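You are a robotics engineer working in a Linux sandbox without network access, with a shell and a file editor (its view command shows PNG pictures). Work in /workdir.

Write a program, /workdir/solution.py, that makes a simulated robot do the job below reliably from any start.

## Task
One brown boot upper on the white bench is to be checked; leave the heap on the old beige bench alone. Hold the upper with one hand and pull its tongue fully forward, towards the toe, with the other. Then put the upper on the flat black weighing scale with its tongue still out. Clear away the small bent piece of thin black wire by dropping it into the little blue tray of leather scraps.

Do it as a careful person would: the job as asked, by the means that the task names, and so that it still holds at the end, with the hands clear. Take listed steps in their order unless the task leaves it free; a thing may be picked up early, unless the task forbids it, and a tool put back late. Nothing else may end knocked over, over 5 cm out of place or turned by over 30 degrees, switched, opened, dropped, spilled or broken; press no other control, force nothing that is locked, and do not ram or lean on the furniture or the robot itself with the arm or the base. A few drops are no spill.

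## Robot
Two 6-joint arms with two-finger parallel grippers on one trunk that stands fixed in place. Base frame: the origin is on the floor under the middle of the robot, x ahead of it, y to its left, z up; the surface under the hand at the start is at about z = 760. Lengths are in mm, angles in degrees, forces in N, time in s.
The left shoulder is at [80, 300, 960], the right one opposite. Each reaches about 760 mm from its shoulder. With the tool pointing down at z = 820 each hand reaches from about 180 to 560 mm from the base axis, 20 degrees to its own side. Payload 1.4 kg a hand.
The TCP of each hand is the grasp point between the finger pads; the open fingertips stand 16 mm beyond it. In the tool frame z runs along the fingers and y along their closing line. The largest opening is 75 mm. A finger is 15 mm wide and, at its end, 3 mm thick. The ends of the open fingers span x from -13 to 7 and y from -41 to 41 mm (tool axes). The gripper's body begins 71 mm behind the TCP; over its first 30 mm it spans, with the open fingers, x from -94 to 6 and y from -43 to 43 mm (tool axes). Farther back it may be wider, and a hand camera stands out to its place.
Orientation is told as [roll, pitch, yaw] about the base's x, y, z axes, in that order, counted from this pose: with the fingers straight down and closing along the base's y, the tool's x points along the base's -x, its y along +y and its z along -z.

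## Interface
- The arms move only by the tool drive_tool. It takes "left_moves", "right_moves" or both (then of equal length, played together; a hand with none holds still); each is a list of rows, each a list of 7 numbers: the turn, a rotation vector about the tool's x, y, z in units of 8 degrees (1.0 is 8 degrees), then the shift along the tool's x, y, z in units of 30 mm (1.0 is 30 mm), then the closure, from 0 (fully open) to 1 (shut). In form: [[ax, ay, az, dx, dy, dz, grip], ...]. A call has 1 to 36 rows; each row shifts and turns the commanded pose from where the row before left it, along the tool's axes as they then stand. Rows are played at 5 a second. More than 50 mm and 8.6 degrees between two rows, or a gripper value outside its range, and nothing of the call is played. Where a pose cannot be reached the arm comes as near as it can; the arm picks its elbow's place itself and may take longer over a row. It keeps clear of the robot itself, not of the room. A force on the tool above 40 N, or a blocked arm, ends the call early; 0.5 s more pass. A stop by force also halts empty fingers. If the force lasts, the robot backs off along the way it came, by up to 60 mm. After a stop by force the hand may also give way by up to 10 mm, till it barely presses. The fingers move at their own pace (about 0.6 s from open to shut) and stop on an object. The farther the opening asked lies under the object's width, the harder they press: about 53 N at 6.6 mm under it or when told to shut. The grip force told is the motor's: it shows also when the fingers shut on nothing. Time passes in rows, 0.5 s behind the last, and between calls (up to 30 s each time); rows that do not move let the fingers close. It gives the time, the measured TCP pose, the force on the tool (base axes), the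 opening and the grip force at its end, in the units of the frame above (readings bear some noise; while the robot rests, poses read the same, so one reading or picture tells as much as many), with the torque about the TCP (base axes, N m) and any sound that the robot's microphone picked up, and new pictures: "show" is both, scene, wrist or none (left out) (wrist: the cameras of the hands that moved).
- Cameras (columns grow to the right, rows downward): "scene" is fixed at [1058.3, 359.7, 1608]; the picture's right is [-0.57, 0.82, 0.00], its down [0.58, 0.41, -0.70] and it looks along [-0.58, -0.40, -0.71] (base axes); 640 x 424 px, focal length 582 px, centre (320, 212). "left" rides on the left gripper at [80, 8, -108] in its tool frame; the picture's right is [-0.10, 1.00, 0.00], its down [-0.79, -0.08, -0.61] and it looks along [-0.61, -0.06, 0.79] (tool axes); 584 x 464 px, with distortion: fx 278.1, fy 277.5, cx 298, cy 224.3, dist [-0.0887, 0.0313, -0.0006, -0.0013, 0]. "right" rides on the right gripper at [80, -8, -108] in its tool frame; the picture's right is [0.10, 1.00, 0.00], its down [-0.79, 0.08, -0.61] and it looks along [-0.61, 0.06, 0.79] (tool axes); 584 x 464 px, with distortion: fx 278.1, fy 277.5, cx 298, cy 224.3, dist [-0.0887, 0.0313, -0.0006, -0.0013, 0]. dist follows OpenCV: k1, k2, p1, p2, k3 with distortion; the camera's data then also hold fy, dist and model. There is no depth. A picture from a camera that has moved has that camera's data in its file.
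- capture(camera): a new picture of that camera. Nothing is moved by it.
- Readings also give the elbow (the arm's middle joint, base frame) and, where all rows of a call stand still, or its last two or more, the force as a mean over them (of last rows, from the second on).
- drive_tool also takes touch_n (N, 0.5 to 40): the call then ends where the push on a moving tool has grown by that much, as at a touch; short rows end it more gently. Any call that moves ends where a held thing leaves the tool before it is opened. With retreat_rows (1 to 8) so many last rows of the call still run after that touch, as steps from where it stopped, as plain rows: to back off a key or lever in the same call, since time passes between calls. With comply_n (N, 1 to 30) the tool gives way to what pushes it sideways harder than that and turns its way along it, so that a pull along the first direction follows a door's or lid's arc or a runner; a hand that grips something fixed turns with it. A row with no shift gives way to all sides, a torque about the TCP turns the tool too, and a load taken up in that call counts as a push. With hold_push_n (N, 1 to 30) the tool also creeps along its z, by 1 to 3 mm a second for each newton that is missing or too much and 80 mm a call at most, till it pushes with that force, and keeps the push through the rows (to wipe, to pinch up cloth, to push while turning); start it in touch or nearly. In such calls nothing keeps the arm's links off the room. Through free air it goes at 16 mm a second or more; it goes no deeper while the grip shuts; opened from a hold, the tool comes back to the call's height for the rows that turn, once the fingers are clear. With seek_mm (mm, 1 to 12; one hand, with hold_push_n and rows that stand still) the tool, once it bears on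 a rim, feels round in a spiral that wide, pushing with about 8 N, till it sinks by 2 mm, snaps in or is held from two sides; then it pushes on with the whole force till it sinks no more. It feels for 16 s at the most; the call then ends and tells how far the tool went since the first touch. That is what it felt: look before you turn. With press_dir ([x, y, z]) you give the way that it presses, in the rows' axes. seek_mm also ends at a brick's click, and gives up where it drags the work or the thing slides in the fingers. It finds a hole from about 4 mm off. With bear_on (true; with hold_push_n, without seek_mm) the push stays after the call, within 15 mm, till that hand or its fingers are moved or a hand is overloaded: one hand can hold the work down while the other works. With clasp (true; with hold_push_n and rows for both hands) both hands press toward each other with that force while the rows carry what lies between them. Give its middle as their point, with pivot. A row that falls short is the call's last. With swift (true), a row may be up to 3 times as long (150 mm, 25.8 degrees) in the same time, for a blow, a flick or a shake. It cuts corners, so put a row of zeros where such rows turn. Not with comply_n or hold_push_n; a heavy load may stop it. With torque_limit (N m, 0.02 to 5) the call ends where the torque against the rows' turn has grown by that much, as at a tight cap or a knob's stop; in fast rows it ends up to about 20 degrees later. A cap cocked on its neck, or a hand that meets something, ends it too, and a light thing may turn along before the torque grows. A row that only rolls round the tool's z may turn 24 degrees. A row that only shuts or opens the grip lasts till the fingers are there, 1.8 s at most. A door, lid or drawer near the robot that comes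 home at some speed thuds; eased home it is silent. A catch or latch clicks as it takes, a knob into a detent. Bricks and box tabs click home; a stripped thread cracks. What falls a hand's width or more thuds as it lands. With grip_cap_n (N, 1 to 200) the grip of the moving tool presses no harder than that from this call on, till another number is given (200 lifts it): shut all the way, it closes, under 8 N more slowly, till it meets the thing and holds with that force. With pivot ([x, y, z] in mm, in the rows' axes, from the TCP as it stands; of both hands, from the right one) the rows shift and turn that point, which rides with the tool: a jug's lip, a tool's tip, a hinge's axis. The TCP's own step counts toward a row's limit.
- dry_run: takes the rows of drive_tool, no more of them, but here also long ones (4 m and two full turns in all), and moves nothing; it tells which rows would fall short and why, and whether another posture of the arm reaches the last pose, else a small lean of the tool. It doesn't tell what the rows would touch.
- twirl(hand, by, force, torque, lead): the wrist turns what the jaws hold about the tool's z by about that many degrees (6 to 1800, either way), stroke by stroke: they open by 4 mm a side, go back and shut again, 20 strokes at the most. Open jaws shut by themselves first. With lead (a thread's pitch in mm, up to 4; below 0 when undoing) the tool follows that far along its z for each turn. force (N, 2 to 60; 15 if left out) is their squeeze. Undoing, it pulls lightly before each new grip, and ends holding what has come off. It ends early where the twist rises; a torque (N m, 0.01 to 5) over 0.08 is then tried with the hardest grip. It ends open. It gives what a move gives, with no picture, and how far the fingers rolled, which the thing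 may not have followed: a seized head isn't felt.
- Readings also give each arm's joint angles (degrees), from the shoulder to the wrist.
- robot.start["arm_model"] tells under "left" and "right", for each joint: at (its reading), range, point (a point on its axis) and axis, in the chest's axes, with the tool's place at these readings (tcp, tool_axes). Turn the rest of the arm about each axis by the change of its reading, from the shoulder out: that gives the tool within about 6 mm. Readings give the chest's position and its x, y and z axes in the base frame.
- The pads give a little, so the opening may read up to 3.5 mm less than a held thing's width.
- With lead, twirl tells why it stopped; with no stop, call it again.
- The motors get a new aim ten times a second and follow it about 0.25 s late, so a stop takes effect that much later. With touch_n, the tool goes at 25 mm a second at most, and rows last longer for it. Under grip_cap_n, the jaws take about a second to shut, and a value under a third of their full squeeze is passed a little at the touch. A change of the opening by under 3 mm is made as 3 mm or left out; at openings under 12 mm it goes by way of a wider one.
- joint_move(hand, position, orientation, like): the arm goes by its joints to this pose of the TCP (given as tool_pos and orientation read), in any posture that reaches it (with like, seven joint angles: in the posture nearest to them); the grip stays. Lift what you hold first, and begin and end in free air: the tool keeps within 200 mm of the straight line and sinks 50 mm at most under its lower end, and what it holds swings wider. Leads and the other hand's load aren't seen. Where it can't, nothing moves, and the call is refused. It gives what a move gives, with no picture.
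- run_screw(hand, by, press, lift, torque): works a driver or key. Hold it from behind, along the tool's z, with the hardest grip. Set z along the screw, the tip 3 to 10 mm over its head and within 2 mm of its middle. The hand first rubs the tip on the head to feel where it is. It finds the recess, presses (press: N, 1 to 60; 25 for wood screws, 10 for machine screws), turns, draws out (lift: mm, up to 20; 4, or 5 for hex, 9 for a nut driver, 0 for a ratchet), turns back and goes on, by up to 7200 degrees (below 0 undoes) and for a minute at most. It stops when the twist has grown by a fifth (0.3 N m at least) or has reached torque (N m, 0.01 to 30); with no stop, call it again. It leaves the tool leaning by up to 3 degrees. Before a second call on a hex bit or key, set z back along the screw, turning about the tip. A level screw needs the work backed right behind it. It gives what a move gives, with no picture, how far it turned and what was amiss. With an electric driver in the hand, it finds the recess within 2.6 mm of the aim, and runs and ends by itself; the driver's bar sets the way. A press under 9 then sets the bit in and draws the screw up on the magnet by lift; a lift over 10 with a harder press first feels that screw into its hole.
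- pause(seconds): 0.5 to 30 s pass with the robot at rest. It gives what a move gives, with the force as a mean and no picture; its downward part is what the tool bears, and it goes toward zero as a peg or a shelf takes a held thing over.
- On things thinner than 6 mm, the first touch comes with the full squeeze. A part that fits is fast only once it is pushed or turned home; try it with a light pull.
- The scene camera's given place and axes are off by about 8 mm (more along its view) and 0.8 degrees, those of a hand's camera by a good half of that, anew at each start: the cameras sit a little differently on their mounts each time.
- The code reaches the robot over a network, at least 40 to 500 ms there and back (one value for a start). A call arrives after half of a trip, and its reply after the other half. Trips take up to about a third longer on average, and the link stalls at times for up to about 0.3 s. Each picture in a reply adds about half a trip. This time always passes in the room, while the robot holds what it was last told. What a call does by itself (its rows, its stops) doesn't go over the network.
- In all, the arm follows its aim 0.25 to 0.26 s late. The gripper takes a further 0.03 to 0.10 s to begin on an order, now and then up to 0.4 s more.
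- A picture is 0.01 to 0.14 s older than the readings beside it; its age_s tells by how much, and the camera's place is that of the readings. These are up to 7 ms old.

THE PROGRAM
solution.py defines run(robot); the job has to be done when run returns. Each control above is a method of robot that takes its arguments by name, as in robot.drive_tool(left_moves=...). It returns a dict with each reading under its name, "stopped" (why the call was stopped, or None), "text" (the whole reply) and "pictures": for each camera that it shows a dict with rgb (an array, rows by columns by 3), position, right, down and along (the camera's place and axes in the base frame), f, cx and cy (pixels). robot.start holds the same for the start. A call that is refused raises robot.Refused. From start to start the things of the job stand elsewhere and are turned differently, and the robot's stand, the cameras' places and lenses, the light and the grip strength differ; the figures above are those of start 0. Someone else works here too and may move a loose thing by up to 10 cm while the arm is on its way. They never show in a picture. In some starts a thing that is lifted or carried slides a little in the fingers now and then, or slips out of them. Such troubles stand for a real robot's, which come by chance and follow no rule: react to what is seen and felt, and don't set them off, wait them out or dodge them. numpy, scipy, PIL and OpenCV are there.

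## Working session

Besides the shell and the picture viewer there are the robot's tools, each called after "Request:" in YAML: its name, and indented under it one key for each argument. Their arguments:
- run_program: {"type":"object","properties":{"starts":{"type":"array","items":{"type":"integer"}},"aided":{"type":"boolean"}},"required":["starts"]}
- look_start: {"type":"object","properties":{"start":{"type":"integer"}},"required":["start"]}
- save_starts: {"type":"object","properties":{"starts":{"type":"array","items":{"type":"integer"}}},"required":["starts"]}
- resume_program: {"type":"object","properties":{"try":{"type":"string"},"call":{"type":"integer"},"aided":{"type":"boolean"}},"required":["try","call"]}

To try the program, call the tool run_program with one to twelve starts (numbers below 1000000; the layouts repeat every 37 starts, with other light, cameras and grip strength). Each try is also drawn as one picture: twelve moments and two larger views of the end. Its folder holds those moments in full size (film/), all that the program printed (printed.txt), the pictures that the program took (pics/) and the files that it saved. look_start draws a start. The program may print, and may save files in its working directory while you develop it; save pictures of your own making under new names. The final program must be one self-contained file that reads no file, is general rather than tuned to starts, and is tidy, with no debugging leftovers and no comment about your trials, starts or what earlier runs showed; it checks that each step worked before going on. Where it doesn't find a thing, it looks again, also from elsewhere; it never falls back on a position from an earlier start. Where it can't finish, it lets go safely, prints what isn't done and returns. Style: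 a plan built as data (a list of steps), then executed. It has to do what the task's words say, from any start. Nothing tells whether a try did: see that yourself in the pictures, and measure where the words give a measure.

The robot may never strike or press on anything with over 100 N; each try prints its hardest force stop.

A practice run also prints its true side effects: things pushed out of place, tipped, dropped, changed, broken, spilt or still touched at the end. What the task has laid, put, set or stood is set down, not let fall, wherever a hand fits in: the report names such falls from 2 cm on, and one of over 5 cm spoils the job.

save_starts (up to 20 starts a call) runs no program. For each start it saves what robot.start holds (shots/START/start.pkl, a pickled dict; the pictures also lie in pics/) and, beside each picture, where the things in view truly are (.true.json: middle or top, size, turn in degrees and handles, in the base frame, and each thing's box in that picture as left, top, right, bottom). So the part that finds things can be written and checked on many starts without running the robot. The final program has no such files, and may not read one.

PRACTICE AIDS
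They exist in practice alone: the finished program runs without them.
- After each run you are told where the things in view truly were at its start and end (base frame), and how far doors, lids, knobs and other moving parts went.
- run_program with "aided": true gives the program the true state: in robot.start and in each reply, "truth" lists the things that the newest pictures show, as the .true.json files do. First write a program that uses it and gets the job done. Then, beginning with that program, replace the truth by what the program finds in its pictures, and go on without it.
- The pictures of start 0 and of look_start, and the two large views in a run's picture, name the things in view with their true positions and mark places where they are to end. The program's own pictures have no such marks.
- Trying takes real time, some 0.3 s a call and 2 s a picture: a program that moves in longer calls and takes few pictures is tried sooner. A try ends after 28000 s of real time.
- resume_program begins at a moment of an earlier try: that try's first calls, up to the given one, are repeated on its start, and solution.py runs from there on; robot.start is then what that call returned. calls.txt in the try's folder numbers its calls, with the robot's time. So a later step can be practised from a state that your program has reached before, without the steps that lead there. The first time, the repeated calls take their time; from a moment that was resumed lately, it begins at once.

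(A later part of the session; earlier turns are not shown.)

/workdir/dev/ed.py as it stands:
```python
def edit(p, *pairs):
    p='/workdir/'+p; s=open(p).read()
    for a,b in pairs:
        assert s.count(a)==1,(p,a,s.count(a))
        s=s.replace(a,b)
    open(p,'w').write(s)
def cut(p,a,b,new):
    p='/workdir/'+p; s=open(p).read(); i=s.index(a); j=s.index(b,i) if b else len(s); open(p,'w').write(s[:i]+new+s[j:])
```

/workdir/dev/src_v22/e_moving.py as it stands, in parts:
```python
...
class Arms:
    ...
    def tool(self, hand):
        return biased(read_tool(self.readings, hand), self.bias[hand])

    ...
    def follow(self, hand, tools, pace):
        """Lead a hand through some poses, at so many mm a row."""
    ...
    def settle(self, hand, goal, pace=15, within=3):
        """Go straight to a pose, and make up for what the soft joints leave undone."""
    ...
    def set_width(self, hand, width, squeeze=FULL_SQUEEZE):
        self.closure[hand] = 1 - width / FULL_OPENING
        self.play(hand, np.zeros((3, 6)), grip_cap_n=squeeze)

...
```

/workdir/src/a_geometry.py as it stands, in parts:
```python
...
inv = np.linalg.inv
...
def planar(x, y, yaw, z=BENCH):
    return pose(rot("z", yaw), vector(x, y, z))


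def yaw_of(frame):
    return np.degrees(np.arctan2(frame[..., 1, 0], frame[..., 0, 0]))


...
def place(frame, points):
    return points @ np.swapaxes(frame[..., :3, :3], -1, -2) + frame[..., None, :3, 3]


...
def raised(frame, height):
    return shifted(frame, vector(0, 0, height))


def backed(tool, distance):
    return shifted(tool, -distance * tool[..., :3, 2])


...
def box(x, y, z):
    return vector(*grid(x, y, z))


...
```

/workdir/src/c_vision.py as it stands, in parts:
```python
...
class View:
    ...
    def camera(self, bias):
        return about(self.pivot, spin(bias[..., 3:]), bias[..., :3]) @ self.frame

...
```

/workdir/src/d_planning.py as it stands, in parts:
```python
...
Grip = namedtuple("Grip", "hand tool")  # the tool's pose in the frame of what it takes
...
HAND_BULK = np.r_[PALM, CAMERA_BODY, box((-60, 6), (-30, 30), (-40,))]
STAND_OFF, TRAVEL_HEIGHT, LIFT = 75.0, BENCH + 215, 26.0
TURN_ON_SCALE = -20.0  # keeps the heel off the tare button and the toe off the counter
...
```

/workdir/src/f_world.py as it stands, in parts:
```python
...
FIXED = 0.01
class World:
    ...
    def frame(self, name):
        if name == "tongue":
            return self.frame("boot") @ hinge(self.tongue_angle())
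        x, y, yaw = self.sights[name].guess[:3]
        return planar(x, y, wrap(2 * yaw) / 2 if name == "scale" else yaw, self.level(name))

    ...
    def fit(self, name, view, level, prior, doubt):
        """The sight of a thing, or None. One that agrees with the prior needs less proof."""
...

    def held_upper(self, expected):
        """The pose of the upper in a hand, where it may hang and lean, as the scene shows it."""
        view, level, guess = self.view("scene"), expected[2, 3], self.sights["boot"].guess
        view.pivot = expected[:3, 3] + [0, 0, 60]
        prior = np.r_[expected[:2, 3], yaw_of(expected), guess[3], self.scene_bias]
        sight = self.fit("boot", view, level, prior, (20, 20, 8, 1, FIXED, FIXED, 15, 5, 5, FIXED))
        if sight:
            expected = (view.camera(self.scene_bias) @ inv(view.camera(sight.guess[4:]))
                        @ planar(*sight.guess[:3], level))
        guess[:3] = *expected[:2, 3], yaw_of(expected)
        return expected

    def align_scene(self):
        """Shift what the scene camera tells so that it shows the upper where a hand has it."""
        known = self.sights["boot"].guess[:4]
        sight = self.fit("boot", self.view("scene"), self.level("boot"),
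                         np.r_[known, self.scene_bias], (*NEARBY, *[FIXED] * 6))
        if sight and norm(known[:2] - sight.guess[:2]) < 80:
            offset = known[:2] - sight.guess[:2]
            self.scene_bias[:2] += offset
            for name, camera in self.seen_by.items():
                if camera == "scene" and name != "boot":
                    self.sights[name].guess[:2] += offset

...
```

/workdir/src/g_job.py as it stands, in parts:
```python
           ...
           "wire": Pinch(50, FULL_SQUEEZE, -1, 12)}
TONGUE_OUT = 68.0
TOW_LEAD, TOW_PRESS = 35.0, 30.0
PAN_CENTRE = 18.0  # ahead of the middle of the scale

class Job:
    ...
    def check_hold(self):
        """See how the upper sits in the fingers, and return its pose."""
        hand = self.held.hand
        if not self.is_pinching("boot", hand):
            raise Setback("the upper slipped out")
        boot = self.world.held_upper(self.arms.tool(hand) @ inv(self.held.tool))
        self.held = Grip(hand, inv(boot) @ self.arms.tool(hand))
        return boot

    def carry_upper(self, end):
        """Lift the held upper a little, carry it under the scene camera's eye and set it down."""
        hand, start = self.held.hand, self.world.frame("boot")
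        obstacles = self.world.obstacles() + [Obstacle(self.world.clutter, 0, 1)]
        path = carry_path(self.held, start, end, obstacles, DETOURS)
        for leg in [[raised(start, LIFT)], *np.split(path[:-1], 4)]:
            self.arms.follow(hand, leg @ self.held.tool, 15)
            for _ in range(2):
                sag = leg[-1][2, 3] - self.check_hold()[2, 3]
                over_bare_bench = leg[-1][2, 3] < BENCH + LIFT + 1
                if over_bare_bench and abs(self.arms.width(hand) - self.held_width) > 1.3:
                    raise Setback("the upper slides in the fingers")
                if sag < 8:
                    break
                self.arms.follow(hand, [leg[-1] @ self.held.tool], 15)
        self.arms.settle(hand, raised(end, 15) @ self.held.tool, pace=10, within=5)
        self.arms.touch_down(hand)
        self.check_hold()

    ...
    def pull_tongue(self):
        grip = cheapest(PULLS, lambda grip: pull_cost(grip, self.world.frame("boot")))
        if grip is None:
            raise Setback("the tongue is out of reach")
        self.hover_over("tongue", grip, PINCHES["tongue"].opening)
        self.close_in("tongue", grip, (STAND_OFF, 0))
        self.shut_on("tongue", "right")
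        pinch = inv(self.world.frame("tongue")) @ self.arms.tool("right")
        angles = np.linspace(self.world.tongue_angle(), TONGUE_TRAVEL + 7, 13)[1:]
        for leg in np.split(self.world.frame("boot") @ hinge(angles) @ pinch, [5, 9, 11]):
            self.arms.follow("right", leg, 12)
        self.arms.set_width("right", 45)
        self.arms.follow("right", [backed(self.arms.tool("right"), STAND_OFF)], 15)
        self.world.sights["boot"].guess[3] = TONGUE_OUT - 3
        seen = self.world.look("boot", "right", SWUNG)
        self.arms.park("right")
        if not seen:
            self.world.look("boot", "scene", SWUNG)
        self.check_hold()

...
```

```bash
cd /workdir; for f in runs/02[23]_*/log.txt; do echo $f; grep -A9 "^shut_on tongue" $f | sed -n '2p;6,9p' | cut -c1-125; done 2>/dev/null | sed 's/{.*}//' | head -80
```

```text
runs/022_start12/log.txt
   c152 t239 n3 r[388 6 892][17 -67 42] F[1 1 0] w13.9 m38   
   c156 t250 n5 r[511 -26 886][78 2 4] F[-7 4 13] w18.0 m12   
   c157 t252 n3 r[510 -32 873][78 4 2] F[-2 4 10] w45.5 m12   
   c158 t253 n5 r[491 -87 880][79 10 4] F[-8 9 7] w45.5 m8   
  f63 boot/right q0.50 [393 -16 -23 75] b[3.7 1.4 -11.3]  T[374 -9 -23 75] z-3 tilt2 
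runs/022_start3/log.txt
   c89 t148 n3 r[392 -84 914][17 -65 -14] F[-1 -2 1] w17.1 m31   
   c93 t158 n3 r[423 -188 884][74 -3 -52] F[-2 4 3] w17.7 m21   
   c94 t160 n3 r[426 -194 886][74 -0 -54] F[-1 1 1] w44.7 m21   
   c95 t161 n6 r[373 -238 906][74 -0 -54] F[4 2 -4] w44.7 m11   
  f33 boot/right q0.55 [408 -78 -74 73] b[11.8 0.9 -2.9]  T[389 -79 -72 75] z0 tilt0 
runs/022_start33/log.txt
   c111 t192 n3 r[409 -5 882][13 -59 34] F[-1 -1 1] w17.2 m44   
   c115 t202 n5 r[511 -56 879][70 -0 -7] F[-1 0 11] w16.5 m21   
   c116 t204 n3 r[510 -60 867][68 4 -9] F[1 1 11] w46.2 m21   
   c117 t206 n6 r[475 -105 874][67 10 -8] F[1 12 6] w46.2 m22   
  f42 boot/right q0.50 [396 -17 -35 76] b[6.5 1.9 -8.6]  T[379 -10 -37 75] z-1 tilt0 
runs/022_start34/log.txt
   c216 t334 n3 r[384 12 922][23 -70 20] F[-1 -2 -0] w16.9 m34   
   c220 t346 n4 r[483 -50 898][78 0 -14] F[-7 1 5] w18.5 m25   
   c221 t347 n3 r[484 -55 891][77 3 -15] F[-3 1 2] w45.5 m25   
   c222 t349 n6 r[466 -126 899][76 6 -15] F[3 1 -3] w45.5 m18   
  f81 boot/right q0.53 [392 16 -32 75] b[-3.0 -0.5 -3.1]  T[393 13 -33 75] z0 tilt0 
runs/023_start112/log.txt
   c102 t162 n3 r[367 -13 923][14 -62 -18] F[-0 1 1] w14.6 m38   
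   c106 t173 n4 r[387 -129 903][78 0 -52] F[-1 4 7] w17.3 m6   
   c107 t174 n3 r[385 -133 893][76 3 -52] F[1 2 3] w45.1 m8   
   c108 t176 n6 r[328 -177 910][74 5 -52] F[2 2 -4] w45.1 m-0   
  f38 boot/right q0.62 [375 -18 -82 75] b[-8.0 0.7 4.8]  T[389 -18 -81 75] z0 tilt0 
runs/023_start113/log.txt
   c48 t83 n3 r[470 -173 904][17 -68 15] F[-1 -1 1] w14.0 m33   
   c52 t94 n4 r[561 -254 893][77 4 -23] F[-8 8 11] w17.1 m14   
   c53 t96 n3 r[559 -258 881][77 6 -24] F[-1 3 6] w45.5 m13   
   c54 t98 n6 r[524 -312 892][76 9 -24] F[-6 11 6] w45.5 m10   
  f22 boot/right q0.48 [471 -183 -48 74] b[-1.9 -2.0 -7.3]  T[456 -183 -46 75] z0 tilt1 
runs/023_start115/log.txt
   c141 t270 n3 r[462 59 934][33 -77 9] F[-1 -1 2] w14.0 m40   
   c145 t282 n4 r[566 1 906][76 -6 -21] F[-5 -1 2] w15.2 m22   
   c146 t283 n3 r[567 -1 909][77 -3 -22] F[-5 -0 2] w45.2 m22   
   c147 t285 n6 r[541 -68 917][76 -1 -22] F[7 1 -2] w45.2 m30   
  f52 boot/right q0.52 [476 71 -32 75] b[-10.6 -0.7 2.9]  T[486 71 -31 75] z0 tilt0 
runs/023_start123/log.txt
   c52 t86 n3 r[449 -1 890][18 -69 37] F[1 0 -1] w15.7 m46   
   c56 t97 n4 r[566 -40 883][73 3 -7] F[-6 1 7] w16.5 m7   
   c57 t99 n3 r[567 -46 870][73 6 -8] F[-2 1 3] w44.8 m7   
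   c58 t101 n6 r[548 -104 880][73 9 -7] F[2 6 1] w45.0 m8   
  f24 boot/right q0.51 [452 -15 -25 76] b[4.3 1.7 -11.2]  T[434 -12 -26 75] z-2 tilt1 
runs/023_start128/log.txt
   c69 t125 n3 r[495 -41 900][-8 -76 47] F[0 -2 1] w15.8 m35   
   c73 t136 n4 r[597 -105 886][72 -7 -21] F[-8 2 4] w16.6 m16   
   c74 t138 n3 r[598 -115 876][70 -2 -24] F[-5 0 2] w45.0 m16   
   c75 t140 n5 r[569 -182 880][68 0 -25] F[6 -1 -2] w44.6 m21   
  f29 boot/right q0.49 [499 -40 -37 75] b[6.0 3.6 0.5]  T[493 -46 -38 75] z0 tilt1 
runs/023_start129/log.txt
   c115 t192 n3 r[389 -53 918][9 -70 35] F[-4 -2 -1] w15.7 m27   
   c119 t203 n4 r[488 -111 891][75 -4 -11] F[-8 1 4] w17.1 m19   
   c120 t204 n3 r[492 -118 882][73 1 -14] F[-2 0 3] w45.1 m21   
   c121 t206 n6 r[474 -187 889][71 3 -15] F[-1 2 -2] w45.1 m18   
  f48 boot/right q0.51 [391 -43 -32 75] b[2.9 1.6 1.1]  T[392 -47 -33 75] z0 tilt1 
runs/023_start131/log.txt
   c107 t176 n3 r[380 43 937][42 -64 -30] F[-2 -2 2] w15.2 m46   
   c111 t187 n3 r[427 -59 913][81 2 -48] F[-3 0 7] w17.8 m10   
   c112 t188 n3 r[418 -55 903][80 3 -45] F[-2 -1 3] w44.8 m11   
   c113 t190 n6 r[365 -103 917][78 5 -45] F[2 2 -4] w44.8 m11   
  f41 boot/right q0.64 [390 37 -66 75] b[-19.2 -4.2 1.1]  T[399 42 -66 75] z-1 tilt1 
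runs/023_start134/log.txt
   c65 t108 n3 r[503 -83 928][2 -74 29] F[-1 -1 1] w14.7 m43   
   c69 t118 n4 r[595 -163 899][76 -6 -26] F[-4 2 1] w16.5 m21   
   c70 t120 n3 r[592 -168 904][77 -2 -26] F[-5 1 1] w45.3 m21   
   c71 t122 n5 r[563 -234 914][77 0 -26] F[6 -1 -3] w45.3 m17   
  f29 boot/right q0.42 [522 -75 -43 75] b[-1.9 2.4 2.8]  T[525 -78 -42 75] z0 tilt1 
```

```bash
cd /workdir/dev; python3 - <<'E'
from ed import *
cut('src/f_world.py','    def held_upper(','    def align_scene','''    def held_upper(self, tool, grip):
        """The pose of the upper in a hand: the hand tells its height, the scene camera the rest."""
        view, guess, boot = self.view("scene"), self.sights["boot"].guess, tool @ inv(grip)
        view.pivot, level = tool[:3, 3] - self.scene_bias[:3], tool[2, 3] - grip[2, 3]
        prior = np.r_[boot[:2, 3], yaw_of(boot), guess[3], self.scene_bias]
        sight = self.fit("boot", view, level, prior, (20, 20, 8, 1, FIXED, FIXED, FIXED, 5, 5, FIXED))
        if sight:
            boot = (view.camera(self.scene_bias) @ inv(view.camera(sight.guess[4:]))
                    @ planar(*sight.guess[:3], level))
        guess[:3] = *boot[:2, 3], yaw_of(boot)
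        return boot

''')
edit('src/g_job.py',
('''        boot = self.world.held_upper(self.arms.tool(hand) @ inv(self.held.tool))
''','''        boot = self.world.held_upper(self.arms.tool(hand), self.held.tool)
'''),
('''        hand, start = self.held.hand, self.world.frame("boot")
''','''        hand, start = self.held.hand, self.world.frame("boot")
        self.held = Grip(hand, inv(start) @ self.arms.tool(hand))
'''),
('''                sag = leg[-1][2, 3] - self.check_hold()[2, 3]
''','''                sag = leg[-1][2, 3] - place(self.check_hold(), SOLE)[:, 2].min()
'''),
('if sag < 8:','if sag < 12:'),
('''TONGUE_OUT = 68.0
''','''TONGUE_OUT = 68.0
SOLE = box((-130, 130), (-40, 40), (0,))
'''),
('''        self.arms.set_width("right", 45)
        self.arms.follow("right", [backed(self.arms.tool("right"), STAND_OFF)], 15)
''','''        # The hand stops pressing before it leaves, upwards over the tongue's curled edge.
        pulled = self.arms.tool("right")
        self.arms.set_width("right", 55)
        self.arms.settle("right", raised(pulled, 3), within=6)
        self.arms.follow("right", [raised(backed(pulled, way), 15) for way in (45, STAND_OFF)], 15)
'''))
edit('src/d_planning.py',('BENCH + 215, 26.0','BENCH + 215, 30.0'))
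E
./build.sh debug; sed -n '/^fetch_upper/,/^take_upper/p' ../runs/023_start115/log.txt | cut -c1-130 | head -60;  grep -h "^fetch\|^take\|^carry\|^tow" ../runs/023_start{115,129,134}/log.txt
```

```text
1652 lines
fetch_upper
tow_upper left [52 -0 81] z[-0.74 0.00 -0.67] [474 63 -177 0]
   c8 t22 n15 l[376 33 979][-1 -48 9] F[-3 4 -1] w75.0 m31   
   c9 t23 n1 l[379 32 976][-1 -48 9] F[-0 -0 1] w75.0 m31   
   c10 t24 n3 l[379 32 974][-0 -48 9] F[-2 1 -0] w0.0 m31 {'grip_cap_n': 200}  
  f6 boot/left q0.69 [517 42 -171 -1] b[-4.9 0.6 0.3]  T[516 48 -171 -0] z0 tilt0 [1 -3 -8]
  f7 boot/scene q0.77 [511 54 -171 -2] b[5.3 -0.0 0.0]  T[516 48 -171 -0] z0 tilt0 
   c13 t29 n6 l[412 25 901][-1 -49 10] F[-2 0 1] w0.0 m36   
  f8 boot/left q0.70 [515 44 -171 -1] b[-2.7 0.4 1.8]  T[516 48 -171 -0] z0 tilt0 [1 -3 -8]
   c15 t32 n4 l[448 33 855][-1 -50 10] F[-3 2 3] w0.0 m37   
  f9 boot/left q0.57 [514 44 -171 -3] b[-4.5 0.2 2.8]  T[516 48 -171 -0] z0 tilt0 [1 -3 -8]
   c17 t34 n2 l[458 38 845][1 -50 9] F[-4 2 1] w0.0 m36   
   c18 t35 n1 l[465 35 849][-1 -51 10] F[-1 -0 1] w0.0 m36   
   c19 t38 n8 l[467 34 849][-2 -52 10] F[-2 1 4] w0.0 m36 {'hold_push_n': 3}  
   c20 t44 n27 l[415 50 868][0 -50 3] F[-1 0 -3] w0.0 m47   
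   c21 t47 n11 l[335 46 979][0 -50 3] F[1 0 -2] w0.0 m40   
   c22 t50 n14 l[282 339 1019][-0 -14 0] F[4 -2 2] w0.0 m15   
   c23 t52 n1 l[280 339 1017][-0 -13 0] F[0 -1 0] w0.0 m15   
  f10 boot/scene q0.75 [482 34 -187 3] b[5.3 -0.0 0.0]  T[481 40 174 5] z0 tilt0 
fetch_upper
tow_upper right [52 -0 81] z[-0.74 0.00 -0.67] [454 56 165 0]
   c25 t58 n17 r[350 49 983][1 -48 -8] F[-1 -3 1] w75.0 m18   
   c26 t59 n1 r[350 50 976][1 -48 -7] F[-1 -1 2] w75.0 m18   
   c27 t61 n3 r[350 50 974][0 -48 -7] F[-0 -0 1] w0.0 m19 {'grip_cap_n': 200}  
  f11 boot/right q0.66 [470 52 -188 4] b[-4.8 -4.4 2.6]  T[481 40 174 5] z0 tilt0 [0 -2 12]
  f12 boot/scene q0.75 [483 34 -187 4] b[5.3 -0.0 0.0]  T[481 40 174 5] z0 tilt0 
   c30 t66 n6 r[363 70 898][7 -50 -13] F[-1 1 2] w0.0 m26   
  f13 boot/right q0.73 [471 50 -188 7] b[-7.0 -4.5 2.8]  T[481 40 174 5] z0 tilt0 [0 -2 12]
   c32 t69 n4 r[405 58 861][8 -50 -14] F[-0 -1 2] w0.0 m28   
  f14 boot/right q0.69 [472 51 -188 8] b[-9.0 -3.6 3.3]  T[481 40 174 5] z0 tilt0 [-0 -2 12]
   c34 t71 n2 r[418 56 850][6 -50 -13] F[-6 -7 1] w0.0 m26   
   c35 t72 n1 r[423 61 856][7 -51 -14] F[-3 -5 -0] w0.0 m25   
   c36 t73 n1 r[422 61 856][6 -51 -13] F[1 2 0] w0.0 m25   
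   c37 t76 n8 r[423 60 853][6 -51 -13] F[-1 -0 6] w0.0 m26 {'hold_push_n': 3}  
   c38 t82 n27 r[382 85 866][4 -50 -18] F[-2 -4 -2] w0.0 m17   
   c39 t85 n12 r[293 72 988][5 -49 -18] F[1 4 0] w0.0 m12   
   c40 t90 n18 r[280 -342 1024][4 -14 -1] F[4 0 3] w0.0 m13   
   c41 t91 n1 r[279 -340 1022][4 -14 -1] F[0 0 2] w0.0 m14   
  f15 boot/scene q0.69 [435 56 157 6] b[5.3 -0.0 0.0]  T[446 44 158 6] z0 tilt0 
fetch_upper
take_upper left [-79 -29 115] z[-0.51 -0.04 -0.86]
fetch_upper
take_upper left [-72 -32 115] z[0.42 -0.13 -0.90]
fetch_upper
tow_upper left [52 -0 81] z[-0.74 0.00 -0.67] [474 63 -177 0]
fetch_upper
tow_upper right [52 -0 81] z[-0.74 0.00 -0.67] [454 56 165 0]
fetch_upper
take_upper left [-79 -29 115] z[-0.51 -0.04 -0.86]
carry_upper [420 60 50]
fetch_upper
take_upper left [-72 -32 115] z[0.42 -0.13 -0.90]
carry_upper [480 60 -30]
take_upper left [-72 32 115] z[0.84 0.13 -0.52]
carry_upper [519 300 -20]
fetch_upper
tow_upper left [52 -0 81] z[-0.74 0.00 -0.67] [408 -53 -171 0]
fetch_upper
take_upper left [-79 -29 115] z[-0.51 -0.04 -0.86]
carry_upper [400 -20 160]
fetch_upper
take_upper right [-72 31 115] z[-0.31 0.07 -0.95]
carry_upper [400 -40 -30]
take_upper left [-72 32 115] z[0.84 0.13 -0.52]
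carry_upper [470 200 -20]
take_upper left [-72 32 115] z[0.84 0.13 -0.52]
carry_upper [468 195 -20]
take_upper left [-72 32 115] z[0.84 0.13 -0.52]
carry_upper [468 197 -21]
fetch_upper
take_upper right [-72 32 115] z[0.88 0.13 -0.46]
carry_upper [520 -80 -40]
take_upper left [-72 32 115] z[0.84 0.13 -0.52]
carry_upper [570 199 -20]
```

Request:
run_program:
  starts: [111,114,116,117,118,119,122,124,135,142]
  aided: true

```text
start 111: the program ran to its end; ended at 258 s after 134 calls; force stops 0; side effects: none; picture: runs/024_start111/film.png
truly, at the start (base frame, mm): boot upper middle [667.0, -35.0, 827.0], turned 11.0 degrees; boot tongue middle [670.0, -36.0, 869.0], turned to -0.0 degrees (shut 0.0, open 75.0); kitchen scale pan top [490.0, 210.0, 778.0], turned -90.0 degrees; bent wire tie middle [483.0, -210.0, 774.0], turned -95.0 degrees; scrap tray middle [757.0, -260.0, 777.0], turned 109.0 degrees; strip of arrow stickers middle [263.0, -245.0, 764.0], its own corners [[248.0, -156.0, 760.0], [232.0, -330.0, 760.0], [275.0, -334.0, 771.0], [291.0, -160.0, 771.0]], 89% lying open; kitchen scale tare button middle [386.0, 155.0, 779.0], slid to -0.0 (shut 0.0, open 2.0); kitchen scale middle [472.0, 210.0, 769.0], turned -90.0 degrees; zero key middle [560.0, 333.0, 816.0], slid to -0.0 (shut 0.0, open 6.0); count key middle [560.0, 365.0, 816.0], slid to -0.0 (shut 0.0, open 6.0); long white string middle [369.0, -386.0, 761.0]
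truly, at the end (base frame, mm): boot upper middle [497.0, 210.0, 845.0], turned -18.0 degrees; boot tongue middle [569.0, 185.0, 889.0], turned to 75.0 degrees (shut 0.0, open 75.0); bent wire tie middle [772.0, -276.0, 776.0], turned 165.0 degrees; scrap tray middle [757.0, -260.0, 777.0], turned 109.0 degrees; strip of arrow stickers middle [263.0, -245.0, 764.0], its own corners [[248.0, -156.0, 760.0], [232.0, -330.0, 760.0], [275.0, -334.0, 771.0], [291.0, -160.0, 771.0]], 89% lying open; long white string middle [369.0, -386.0, 761.0]; kitchen scale middle [472.0, 210.0, 769.0], turned -90.0 degrees; mobile phone middle [344.0, -590.0, 765.0], turned -88.0 degrees
truly, parts that move: boot tongue turns from 0 (shut) to 75 (open) degrees: -0 at the start, -0 to 75 on the way, 75 at the end; kitchen scale tare button slides from 0 (shut) to 2 (open) mm: -0 at the start, -0 to -0 on the way, -0 at the end; zero key slides from 0 (shut) to 6 (open) mm: -0 at the start, -0 to -0 on the way, -0 at the end; count key slides from 0 (shut) to 6 (open) mm: -0 at the start, -0 to -0 on the way, -0 at the end
All steps are done and checked.

start 114: the program ran to its end; ended at 342 s after 166 calls; force stops 0; side effects: none; picture: runs/024_start114/film.png
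truly, at the start (base frame, mm): boot upper middle [724.0, -94.0, 827.0], turned -175.0 degrees; boot tongue middle [721.0, -93.0, 869.0], turned to -0.0 degrees (shut 0.0, open 75.0); kitchen scale pan top [584.0, 160.0, 778.0], turned -90.0 degrees; bent wire tie middle [631.0, -216.0, 774.0], turned 141.0 degrees; scrap tray middle [782.0, -279.0, 777.0], turned 49.0 degrees; strip of arrow stickers middle [313.0, -295.0, 764.0], its own corners [[298.0, -206.0, 760.0], [282.0, -380.0, 760.0], [325.0, -384.0, 771.0], [341.0, -210.0, 771.0]], 89% lying open; kitchen scale tare button middle [480.0, 105.0, 779.0], slid to -0.0 (shut 0.0, open 2.0); count key middle [610.0, 315.0, 816.0], slid to -0.0 (shut 0.0, open 6.0); zero key middle [610.0, 283.0, 816.0], slid to -0.0 (shut 0.0, open 6.0); kitchen scale middle [566.0, 160.0, 769.0], turned -90.0 degrees
truly, at the end (base frame, mm): boot upper middle [593.0, 155.0, 845.0], turned -20.0 degrees; boot tongue middle [665.0, 128.0, 889.0], turned to 75.0 degrees (shut 0.0, open 75.0); kitchen scale pan top [584.0, 160.0, 778.0], turned -90.0 degrees; bent wire tie middle [788.0, -290.0, 777.0], turned -177.0 degrees; scrap tray middle [782.0, -279.0, 777.0], turned 49.0 degrees; strip of arrow stickers middle [313.0, -295.0, 764.0], its own corners [[298.0, -206.0, 760.0], [282.0, -380.0, 760.0], [325.0, -384.0, 771.0], [341.0, -210.0, 771.0]], 89% lying open; long white string middle [419.0, -436.0, 761.0]; kitchen scale tare button middle [480.0, 105.0, 779.0], slid to -0.0 (shut 0.0, open 2.0); count key middle [610.0, 315.0, 816.0], slid to -0.0 (shut 0.0, open 6.0); zero key middle [610.0, 283.0, 816.0], slid to -0.0 (shut 0.0, open 6.0); mobile phone middle [394.0, -641.0, 765.0], turned -88.0 degrees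; kitchen scale middle [566.0, 160.0, 769.0], turned -90.0 degrees
truly, parts that move: boot tongue turns from 0 (shut) to 75 (open) degrees: -0 at the start, -0 to 75 on the way, 75 at the end; kitchen scale tare button slides from 0 (shut) to 2 (open) mm: -0 at the start, -0 to -0 on the way, -0 at the end; count key slides from 0 (shut) to 6 (open) mm: -0 at the start, -0 to -0 on the way, -0 at the end; zero key slides from 0 (shut) to 6 (open) mm: -0 at the start, -0 to -0 on the way, -0 at the end
All steps are done and checked.

start 116: the program ran to its end; ended at 271 s after 140 calls; force stops 0; side effects: none; picture: runs/024_start116/film.png
truly, at the start (base frame, mm): boot upper middle [596.0, 17.0, 827.0], turned 0.0 degrees; boot tongue middle [598.0, 16.0, 869.0], turned to -0.0 degrees (shut 0.0, open 75.0); kitchen scale pan top [418.0, 256.0, 778.0], turned -90.0 degrees; bent wire tie middle [404.0, 31.0, 774.0], turned 87.0 degrees; scrap tray middle [502.0, -171.0, 777.0], turned 3.0 degrees; kitchen scale tare button middle [314.0, 201.0, 779.0], slid to -0.0 (shut 0.0, open 2.0); strip of arrow stickers middle [263.0, -245.0, 764.0], its own corners [[248.0, -156.0, 760.0], [232.0, -330.0, 760.0], [275.0, -334.0, 771.0], [291.0, -159.0, 771.0]], 89% lying open; kitchen scale middle [400.0, 256.0, 769.0], turned -90.0 degrees; leather offcut middle [502.0, -159.0, 765.0], turned -6.0 degrees; leather offcut middle [509.0, -134.0, 765.0], turned 11.0 degrees; leather offcut middle [511.0, -182.0, 765.0], turned 4.0 degrees; leather offcut middle [505.0, -206.0, 765.0], turned 2.0 degrees; long white string middle [369.0, -386.0, 761.0]; zero key middle [560.0, 333.0, 816.0], slid to -0.0 (shut 0.0, open 6.0)
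truly, at the end (base frame, mm): boot upper middle [420.0, 268.0, 845.0], turned -17.0 degrees; boot tongue middle [493.0, 245.0, 889.0], turned to 74.9 degrees (shut 0.0, open 75.0); bent wire tie middle [512.0, -162.0, 777.0], turned 175.0 degrees; scrap tray middle [502.0, -171.0, 777.0], turned 3.0 degrees; strip of arrow stickers middle [263.0, -245.0, 764.0], its own corners [[248.0, -156.0, 760.0], [232.0, -330.0, 760.0], [275.0, -334.0, 771.0], [291.0, -159.0, 771.0]], 89% lying open; long white string middle [369.0, -386.0, 761.0]; kitchen scale tare button middle [314.0, 201.0, 779.0], slid to -0.0 (shut 0.0, open 2.0); kitchen scale middle [400.0, 256.0, 769.0], turned -90.0 degrees; zero key middle [560.0, 333.0, 816.0], slid to -0.0 (shut 0.0, open 6.0); count key middle [560.0, 365.0, 816.0], slid to -0.0 (shut 0.0, open 6.0); mobile phone middle [344.0, -590.0, 765.0], turned -88.0 degrees; leather offcut middle [505.0, -206.0, 765.0], turned 2.0 degrees; leather offcut middle [511.0, -182.0, 765.0], turned 4.0 degrees; leather offcut middle [502.0, -159.0, 765.0], turned -6.0 degrees; leather offcut middle [509.0, -134.0, 765.0], turned 11.0 degrees
truly, parts that move: boot tongue turns from 0 (shut) to 75 (open) degrees: -0 at the start, -0 to 75 on the way, 74.9 at the end; kitchen scale tare button slides from 0 (shut) to 2 (open) mm: -0 at the start, -0 to -0 on the way, -0 at the end; zero key slides from 0 (shut) to 6 (open) mm: -0 at the start, -0 to -0 on the way, -0 at the end; count key slides from 0 (shut) to 6 (open) mm: -0 at the start, -0 to -0 on the way, -0 at the end
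Setback in 'pick up the wire': the wire is not in the fingers.
All steps are done and checked.

start 117: the program ran to its end; ended at 252 s after 132 calls; force stops 0; side effects: none; picture: runs/024_start117/film.png
truly, at the start (base frame, mm): boot upper middle [494.0, 79.0, 827.0], turned -13.0 degrees; boot tongue middle [496.0, 77.0, 869.0], turned to -0.0 degrees (shut 0.0, open 75.0); kitchen scale pan top [468.0, 271.0, 778.0], turned -90.0 degrees; bent wire tie middle [525.0, -68.0, 774.0], turned -158.0 degrees; scrap tray middle [652.0, -94.0, 777.0], turned 12.0 degrees; long white string middle [419.0, -386.0, 761.0]; strip of arrow stickers middle [313.0, -245.0, 764.0], its own corners [[298.0, -156.0, 760.0], [282.0, -330.0, 760.0], [325.0, -334.0, 771.0], [341.0, -159.0, 771.0]], 89% lying open; kitchen scale tare button middle [364.0, 216.0, 779.0], slid to -0.0 (shut 0.0, open 2.0); mobile phone middle [394.0, -590.0, 765.0], turned -88.0 degrees; kitchen scale middle [450.0, 271.0, 769.0], turned -90.0 degrees; leather offcut middle [661.0, -128.0, 765.0], turned 12.0 degrees; leather offcut middle [663.0, -103.0, 765.0], turned 14.0 degrees; leather offcut middle [650.0, -82.0, 765.0], turned 3.0 degrees; leather offcut middle [653.0, -56.0, 765.0], turned 20.0 degrees; white string scrap middle [741.0, -389.0, 762.0]; zero key middle [610.0, 333.0, 816.0], slid to -0.0 (shut 0.0, open 6.0)
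truly, at the end (base frame, mm): boot upper middle [474.0, 274.0, 845.0], turned -20.0 degrees; boot tongue middle [546.0, 246.0, 889.0], turned to 75.0 degrees (shut 0.0, open 75.0); kitchen scale pan top [468.0, 271.0, 778.0], turned -90.0 degrees; bent wire tie middle [657.0, -101.0, 777.0], turned -170.0 degrees; scrap tray middle [652.0, -94.0, 777.0], turned 12.0 degrees; strip of arrow stickers middle [313.0, -245.0, 764.0], its own corners [[298.0, -156.0, 760.0], [282.0, -330.0, 760.0], [325.0, -334.0, 771.0], [341.0, -159.0, 771.0]], 89% lying open; kitchen scale tare button middle [364.0, 216.0, 779.0], slid to -0.0 (shut 0.0, open 2.0); long white string middle [419.0, -386.0, 761.0]; kitchen scale middle [450.0, 271.0, 769.0], turned -90.0 degrees; mobile phone middle [394.0, -590.0, 765.0], turned -88.0 degrees; zero key middle [610.0, 333.0, 816.0], slid to -0.0 (shut 0.0, open 6.0); count key middle [610.0, 365.0, 816.0], slid to -0.0 (shut 0.0, open 6.0)
truly, parts that move: boot tongue turns from 0 (shut) to 75 (open) degrees: -0 at the start, -0 to 75 on the way, 75 at the end; kitchen scale tare button slides from 0 (shut) to 2 (open) mm: -0 at the start, -0 to -0 on the way, -0 at the end; zero key slides from 0 (shut) to 6 (open) mm: -0 at the start, -0 to -0 on the way, -0 at the end; count key slides from 0 (shut) to 6 (open) mm: -0 at the start, -0 to -0 on the way, -0 at the end
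All steps are done and checked.

start 118: the program ran to its end; ended at 207 s after 123 calls; force stops 0; side effects: none; picture: runs/024_start118/film.png
truly, at the start (base frame, mm): boot upper middle [664.0, 33.0, 827.0], turned 3.0 degrees; boot tongue middle [667.0, 32.0, 869.0], turned to -0.0 degrees (shut 0.0, open 75.0); kitchen scale pan top [547.0, 210.0, 778.0], turned -90.0 degrees; bent wire tie middle [602.0, -127.0, 774.0], turned -121.0 degrees; scrap tray middle [800.0, -252.0, 777.0], turned -128.0 degrees; strip of arrow stickers middle [213.0, -245.0, 764.0], its own corners [[198.0, -156.0, 760.0], [182.0, -330.0, 760.0], [225.0, -334.0, 771.0], [241.0, -160.0, 771.0]], 89% lying open; kitchen scale tare button middle [443.0, 155.0, 779.0], slid to -0.0 (shut 0.0, open 2.0); long white string middle [319.0, -386.0, 761.0]; kitchen scale middle [529.0, 210.0, 769.0], turned -90.0 degrees; zero key middle [510.0, 333.0, 816.0], slid to -0.0 (shut 0.0, open 6.0); count key middle [510.0, 365.0, 816.0], slid to -0.0 (shut 0.0, open 6.0)
truly, at the end (base frame, mm): boot upper middle [558.0, 205.0, 845.0], turned -18.0 degrees; boot tongue middle [630.0, 180.0, 889.0], turned to 75.0 degrees (shut 0.0, open 75.0); kitchen scale pan top [547.0, 210.0, 778.0], turned -90.0 degrees; bent wire tie middle [801.0, -256.0, 777.0], turned 169.0 degrees; scrap tray middle [800.0, -252.0, 777.0], turned -128.0 degrees; long white string middle [319.0, -386.0, 761.0]; strip of arrow stickers middle [213.0, -245.0, 764.0], its own corners [[198.0, -156.0, 760.0], [182.0, -330.0, 760.0], [225.0, -334.0, 771.0], [241.0, -160.0, 771.0]], 89% lying open; count key middle [510.0, 365.0, 816.0], slid to -0.0 (shut 0.0, open 6.0); kitchen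 scale tare button middle [443.0, 155.0, 779.0], slid to -0.0 (shut 0.0, open 2.0); mobile phone middle [294.0, -590.0, 765.0], turned -88.0 degrees; kitchen scale middle [529.0, 210.0, 769.0], turned -90.0 degrees
truly, parts that move: boot tongue turns from 0 (shut) to 75 (open) degrees: -0 at the start, -0 to 75 on the way, 75 at the end; kitchen scale tare button slides from 0 (shut) to 2 (open) mm: -0 at the start, -0 to -0 on the way, -0 at the end; zero key slides from 0 (shut) to 6 (open) mm: -0 at the start, -0 to -0 on the way, -0 at the end; count key slides from 0 (shut) to 6 (open) mm: -0 at the start, -0 to -0 on the way, -0 at the end
All steps are done and checked.

start 119: the program ran to its end; ended at 290 s after 165 calls; force stops 0; side effects: none; picture: runs/024_start119/film.png
truly, at the start (base frame, mm): boot upper middle [568.0, -128.0, 827.0], turned 71.0 degrees; boot tongue middle [570.0, -126.0, 869.0], turned to -0.0 degrees (shut 0.0, open 75.0); kitchen scale pan top [536.0, 160.0, 778.0], turned -90.0 degrees; bent wire tie middle [409.0, -240.0, 774.0], turned 171.0 degrees; scrap tray middle [803.0, -272.0, 777.0], turned 76.0 degrees; strip of arrow stickers middle [263.0, -295.0, 764.0], its own corners [[248.0, -206.0, 760.0], [232.0, -380.0, 760.0], [275.0, -384.0, 771.0], [291.0, -210.0, 771.0]], 89% lying open; count key middle [560.0, 315.0, 816.0], slid to -0.0 (shut 0.0, open 6.0); zero key middle [560.0, 283.0, 816.0], slid to -0.0 (shut 0.0, open 6.0); kitchen scale tare button middle [432.0, 105.0, 779.0], slid to -0.0 (shut 0.0, open 2.0); kitchen scale middle [518.0, 160.0, 769.0], turned -90.0 degrees; long white string middle [369.0, -436.0, 761.0]
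truly, at the end (base frame, mm): boot upper middle [542.0, 148.0, 845.0], turned -20.0 degrees; boot tongue middle [613.0, 120.0, 889.0], turned to 75.0 degrees (shut 0.0, open 75.0); bent wire tie middle [814.0, -281.0, 777.0], turned 169.0 degrees; scrap tray middle [803.0, -272.0, 777.0], turned 76.0 degrees; strip of arrow stickers middle [263.0, -295.0, 764.0], its own corners [[248.0, -206.0, 760.0], [232.0, -380.0, 760.0], [275.0, -384.0, 771.0], [291.0, -210.0, 771.0]], 89% lying open; long white string middle [369.0, -436.0, 761.0]; count key middle [560.0, 315.0, 816.0], slid to -0.0 (shut 0.0, open 6.0); kitchen scale tare button middle [432.0, 105.0, 779.0], slid to -0.0 (shut 0.0, open 2.0); kitchen scale middle [518.0, 160.0, 769.0], turned -90.0 degrees; mobile phone middle [344.0, -640.0, 765.0], turned -88.0 degrees
truly, parts that move: boot tongue turns from 0 (shut) to 75 (open) degrees: -0 at the start, -0 to 75 on the way, 75 at the end; count key slides from 0 (shut) to 6 (open) mm: -0 at the start, -0 to -0 on the way, -0 at the end; zero key slides from 0 (shut) to 6 (open) mm: -0 at the start, -0 to -0 on the way, -0 at the end; kitchen scale tare button slides from 0 (shut) to 2 (open) mm: -0 at the start, -0 to -0 on the way, -0 at the end
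Setback in 'bring the upper within the left hand's reach': the upper slides in the fingers.
All steps are done and checked.

start 122: the program ran to its end; ended at 250 s after 146 calls; force stops 0; side effects: none; picture: runs/024_start122/film.png
truly, at the start (base frame, mm): boot upper middle [688.0, 9.0, 827.0], turned 15.0 degrees; boot tongue middle [691.0, 9.0, 869.0], turned to -0.0 degrees (shut 0.0, open 75.0); kitchen scale pan top [555.0, 210.0, 778.0], turned -90.0 degrees; bent wire tie middle [483.0, -169.0, 774.0], turned 179.0 degrees; scrap tray middle [785.0, -190.0, 777.0], turned 148.0 degrees; long white string middle [369.0, -386.0, 761.0]; zero key middle [560.0, 333.0, 816.0], slid to -0.0 (shut 0.0, open 6.0); kitchen scale tare button middle [451.0, 155.0, 779.0], slid to -0.0 (shut 0.0, open 2.0); strip of arrow stickers middle [263.0, -245.0, 764.0], its own corners [[248.0, -156.0, 760.0], [232.0, -330.0, 760.0], [275.0, -334.0, 771.0], [291.0, -159.0, 771.0]], 89% lying open; count key middle [560.0, 365.0, 816.0], slid to -0.0 (shut 0.0, open 6.0); kitchen scale middle [537.0, 210.0, 769.0], turned -90.0 degrees; mobile phone middle [344.0, -590.0, 765.0], turned -88.0 degrees; white string scrap middle [691.0, -389.0, 762.0]; leather offcut middle [758.0, -217.0, 765.0], turned 156.0 degrees; leather offcut middle [778.0, -200.0, 765.0], turned 139.0 degrees; leather offcut middle [784.0, -176.0, 765.0], turned 149.0 degrees
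truly, at the end (base frame, mm): boot upper middle [564.0, 214.0, 845.0], turned -18.0 degrees; boot tongue middle [636.0, 189.0, 889.0], turned to 75.0 degrees (shut 0.0, open 75.0); kitchen scale pan top [555.0, 210.0, 778.0], turned -90.0 degrees; bent wire tie middle [797.0, -208.0, 776.0], turned 176.0 degrees; scrap tray middle [785.0, -190.0, 777.0], turned 148.0 degrees; strip of arrow stickers middle [263.0, -245.0, 764.0], its own corners [[248.0, -156.0, 760.0], [232.0, -330.0, 760.0], [275.0, -334.0, 771.0], [291.0, -159.0, 771.0]], 89% lying open; long white string middle [369.0, -386.0, 761.0]; kitchen scale tare button middle [451.0, 155.0, 779.0], slid to -0.0 (shut 0.0, open 2.0); zero key middle [560.0, 333.0, 816.0], slid to -0.0 (shut 0.0, open 6.0); count key middle [560.0, 365.0, 816.0], slid to -0.0 (shut 0.0, open 6.0); mobile phone middle [344.0, -590.0, 765.0], turned -88.0 degrees; kitchen scale middle [537.0, 210.0, 769.0], turned -90.0 degrees
truly, parts that move: boot tongue turns from 0 (shut) to 75 (open) degrees: -0 at the start, -0 to 75 on the way, 75 at the end; zero key slides from 0 (shut) to 6 (open) mm: -0 at the start, -0 to -0 on the way, -0 at the end; kitchen scale tare button slides from 0 (shut) to 2 (open) mm: -0 at the start, -0 to -0 on the way, -0 at the end; count key slides from 0 (shut) to 6 (open) mm: -0 at the start, -0 to -0 on the way, -0 at the end
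Setback in 'bring the upper within the left hand's reach': the upper slides in the fingers.
All steps are done and checked.

start 124: the program ran to its end; ended at 286 s after 159 calls; force stops 0; side effects: none; picture: runs/024_start124/film.png
truly, at the start (base frame, mm): boot upper middle [543.0, -102.0, 827.0], turned -177.0 degrees; boot tongue middle [540.0, -101.0, 869.0], turned to -0.0 degrees (shut 0.0, open 75.0); kitchen scale pan top [549.0, 160.0, 778.0], turned -90.0 degrees; bent wire tie middle [634.0, -252.0, 774.0], turned -121.0 degrees; scrap tray middle [759.0, -318.0, 777.0], turned 171.0 degrees; strip of arrow stickers middle [363.0, -295.0, 764.0], its own corners [[348.0, -206.0, 760.0], [332.0, -380.0, 760.0], [375.0, -384.0, 771.0], [391.0, -210.0, 771.0]], 89% lying open; kitchen scale tare button middle [445.0, 105.0, 779.0], slid to -0.0 (shut 0.0, open 2.0); long white string middle [469.0, -436.0, 761.0]; kitchen scale middle [531.0, 160.0, 769.0], turned -90.0 degrees; zero key middle [660.0, 283.0, 816.0], slid to -0.0 (shut 0.0, open 6.0); count key middle [660.0, 315.0, 816.0], slid to -0.0 (shut 0.0, open 6.0)
truly, at the end (base frame, mm): boot upper middle [560.0, 155.0, 845.0], turned -20.0 degrees; boot tongue middle [631.0, 127.0, 889.0], turned to 75.0 degrees (shut 0.0, open 75.0); kitchen scale pan top [549.0, 160.0, 778.0], turned -90.0 degrees; bent wire tie middle [767.0, -314.0, 778.0], turned 169.0 degrees; scrap tray middle [759.0, -318.0, 777.0], turned 171.0 degrees; strip of arrow stickers middle [361.0, -287.0, 764.0], its own corners [[330.0, -202.0, 760.0], [346.0, -377.0, 760.0], [389.0, -372.0, 771.0], [373.0, -198.0, 771.0]], 89% lying open; long white string middle [469.0, -436.0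, 761.0]; kitchen scale tare button middle [445.0, 105.0, 779.0], slid to -0.0 (shut 0.0, open 2.0); kitchen scale middle [531.0, 160.0, 769.0], turned -90.0 degrees; mobile phone middle [444.0, -641.0, 765.0], turned -88.0 degrees; count key middle [660.0, 315.0, 816.0], slid to -0.0 (shut 0.0, open 6.0); zero key middle [660.0, 283.0, 816.0], slid to -0.0 (shut 0.0, open 6.0)
truly, parts that move: boot tongue turns from 0 (shut) to 75 (open) degrees: -0 at the start, -0 to 75 on the way, 75 at the end; kitchen scale tare button slides from 0 (shut) to 2 (open) mm: -0 at the start, -0 to -0 on the way, -0 at the end; zero key slides from 0 (shut) to 6 (open) mm: -0 at the start, -0 to -0 on the way, -0 at the end; count key slides from 0 (shut) to 6 (open) mm: -0 at the start, -0 to -0 on the way, -0 at the end
All steps are done and checked.

start 135: the program ran to its end; ended at 423 s after 229 calls; force stops 0; side effects: none; picture: runs/024_start135/film.png
truly, at the start (base frame, mm): boot upper middle [493.0, -25.0, 827.0], turned 168.0 degrees; boot tongue middle [491.0, -23.0, 869.0], turned to -0.0 degrees (shut 0.0, open 75.0); kitchen scale pan top [548.0, 210.0, 778.0], turned -90.0 degrees; bent wire tie middle [507.0, -198.0, 774.0], turned 23.0 degrees; scrap tray middle [795.0, -244.0, 777.0], turned -142.0 degrees; strip of arrow stickers middle [213.0, -245.0, 764.0], its own corners [[198.0, -156.0, 760.0], [182.0, -330.0, 760.0], [225.0, -334.0, 771.0], [241.0, -160.0, 771.0]], 89% lying open; zero key middle [510.0, 333.0, 816.0], slid to -0.0 (shut 0.0, open 6.0); count key middle [510.0, 365.0, 816.0], slid to -0.0 (shut 0.0, open 6.0); kitchen scale tare button middle [444.0, 155.0, 779.0], slid to -0.0 (shut 0.0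, open 2.0); kitchen scale middle [530.0, 210.0, 769.0], turned -90.0 degrees; long white string middle [319.0, -386.0, 761.0]
truly, at the end (base frame, mm): boot upper middle [553.0, 210.0, 845.0], turned -19.0 degrees; boot tongue middle [625.0, 183.0, 889.0], turned to 75.0 degrees (shut 0.0, open 75.0); kitchen scale pan top [548.0, 210.0, 778.0], turned -90.0 degrees; bent wire tie middle [792.0, -228.0, 777.0], turned 11.0 degrees; scrap tray middle [795.0, -244.0, 777.0], turned -142.0 degrees; long white string middle [319.0, -386.0, 761.0]; strip of arrow stickers middle [213.0, -245.0, 764.0], its own corners [[198.0, -156.0, 760.0], [182.0, -330.0, 760.0], [225.0, -334.0, 771.0], [241.0, -160.0, 771.0]], 89% lying open; zero key middle [510.0, 333.0, 816.0], slid to -0.0 (shut 0.0, open 6.0); count key middle [510.0, 365.0, 816.0], slid to -0.0 (shut 0.0, open 6.0); kitchen scale tare button middle [444.0, 155.0, 779.0], slid to -0.0 (shut 0.0, open 2.0); mobile phone middle [294.0, -590.0, 765.0], turned -88.0 degrees; kitchen scale middle [530.0, 210.0, 769.0], turned -90.0 degrees; boot upper middle [309.0, -777.0, 915.0], turned -50.0 degrees; white string scrap middle [641.0, -389.0, 762.0]
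truly, parts that move: boot tongue turns from 0 (shut) to 75 (open) degrees: -0 at the start, -0 to 75 on the way, 75 at the end; zero key slides from 0 (shut) to 6 (open) mm: -0 at the start, -0 to -0 on the way, -0 at the end; count key slides from 0 (shut) to 6 (open) mm: -0 at the start, -0 to -0 on the way, -0 at the end; kitchen scale tare button slides from 0 (shut) to 2 (open) mm: -0 at the start, -0 to -0 on the way, -0 at the end
Setback in 'bring the upper within the left hand's reach': the upper slides in the fingers.
All steps are done and checked.

start 142: the program ran to its end; ended at 298 s after 164 calls; force stops 0; side effects: none; picture: runs/024_start142/film.png
truly, at the start (base frame, mm): boot upper middle [504.0, 20.0, 827.0], turned 168.0 degrees; boot tongue middle [502.0, 22.0, 869.0], turned to -0.0 degrees (shut 0.0, open 75.0); kitchen scale pan top [592.0, 210.0, 778.0], turned -90.0 degrees; bent wire tie middle [494.0, -162.0, 774.0], turned 21.0 degrees; scrap tray middle [828.0, -282.0, 777.0], turned -98.0 degrees; strip of arrow stickers middle [313.0, -245.0, 764.0], its own corners [[298.0, -156.0, 760.0], [282.0, -330.0, 760.0], [325.0, -334.0, 771.0], [341.0, -160.0, 771.0]], 89% lying open; kitchen scale tare button middle [488.0, 155.0, 779.0], slid to -0.0 (shut 0.0, open 2.0); zero key middle [610.0, 333.0, 816.0], slid to -0.0 (shut 0.0, open 6.0); count key middle [610.0, 365.0, 816.0], slid to -0.0 (shut 0.0, open 6.0); kitchen scale middle [574.0, 210.0, 769.0], turned -90.0 degrees; long white string middle [419.0, -386.0, 761.0]
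truly, at the end (base frame, mm): boot upper middle [602.0, 210.0, 845.0], turned -19.0 degrees; boot tongue middle [674.0, 185.0, 889.0], turned to 75.0 degrees (shut 0.0, open 75.0); kitchen scale pan top [592.0, 210.0, 778.0], turned -90.0 degrees; scrap tray middle [828.0, -282.0, 777.0], turned -98.0 degrees; strip of arrow stickers middle [313.0, -245.0, 764.0], its own corners [[298.0, -156.0, 760.0], [282.0, -330.0, 760.0], [325.0, -334.0, 771.0], [341.0, -160.0, 771.0]], 89% lying open; long white string middle [419.0, -386.0, 761.0]; kitchen scale tare button middle [488.0, 155.0, 779.0], slid to -0.0 (shut 0.0, open 2.0); mobile phone middle [394.0, -591.0, 765.0], turned -88.0 degrees; count key middle [610.0, 365.0, 816.0], slid to -0.0 (shut 0.0, open 6.0); kitchen scale middle [574.0, 210.0, 769.0], turned -90.0 degrees
truly, parts that move: boot tongue turns from 0 (shut) to 75 (open) degrees: -0 at the start, -0 to 75 on the way, 75 at the end; kitchen scale tare button slides from 0 (shut) to 2 (open) mm: -0 at the start, -0 to -0 on the way, -0 at the end; zero key slides from 0 (shut) to 6 (open) mm: -0 at the start, -0 to -0 on the way, -0 at the end; count key slides from 0 (shut) to 6 (open) mm: -0 at the start, -0 to -0 on the way, -0 at the end
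All steps are done and checked.
```

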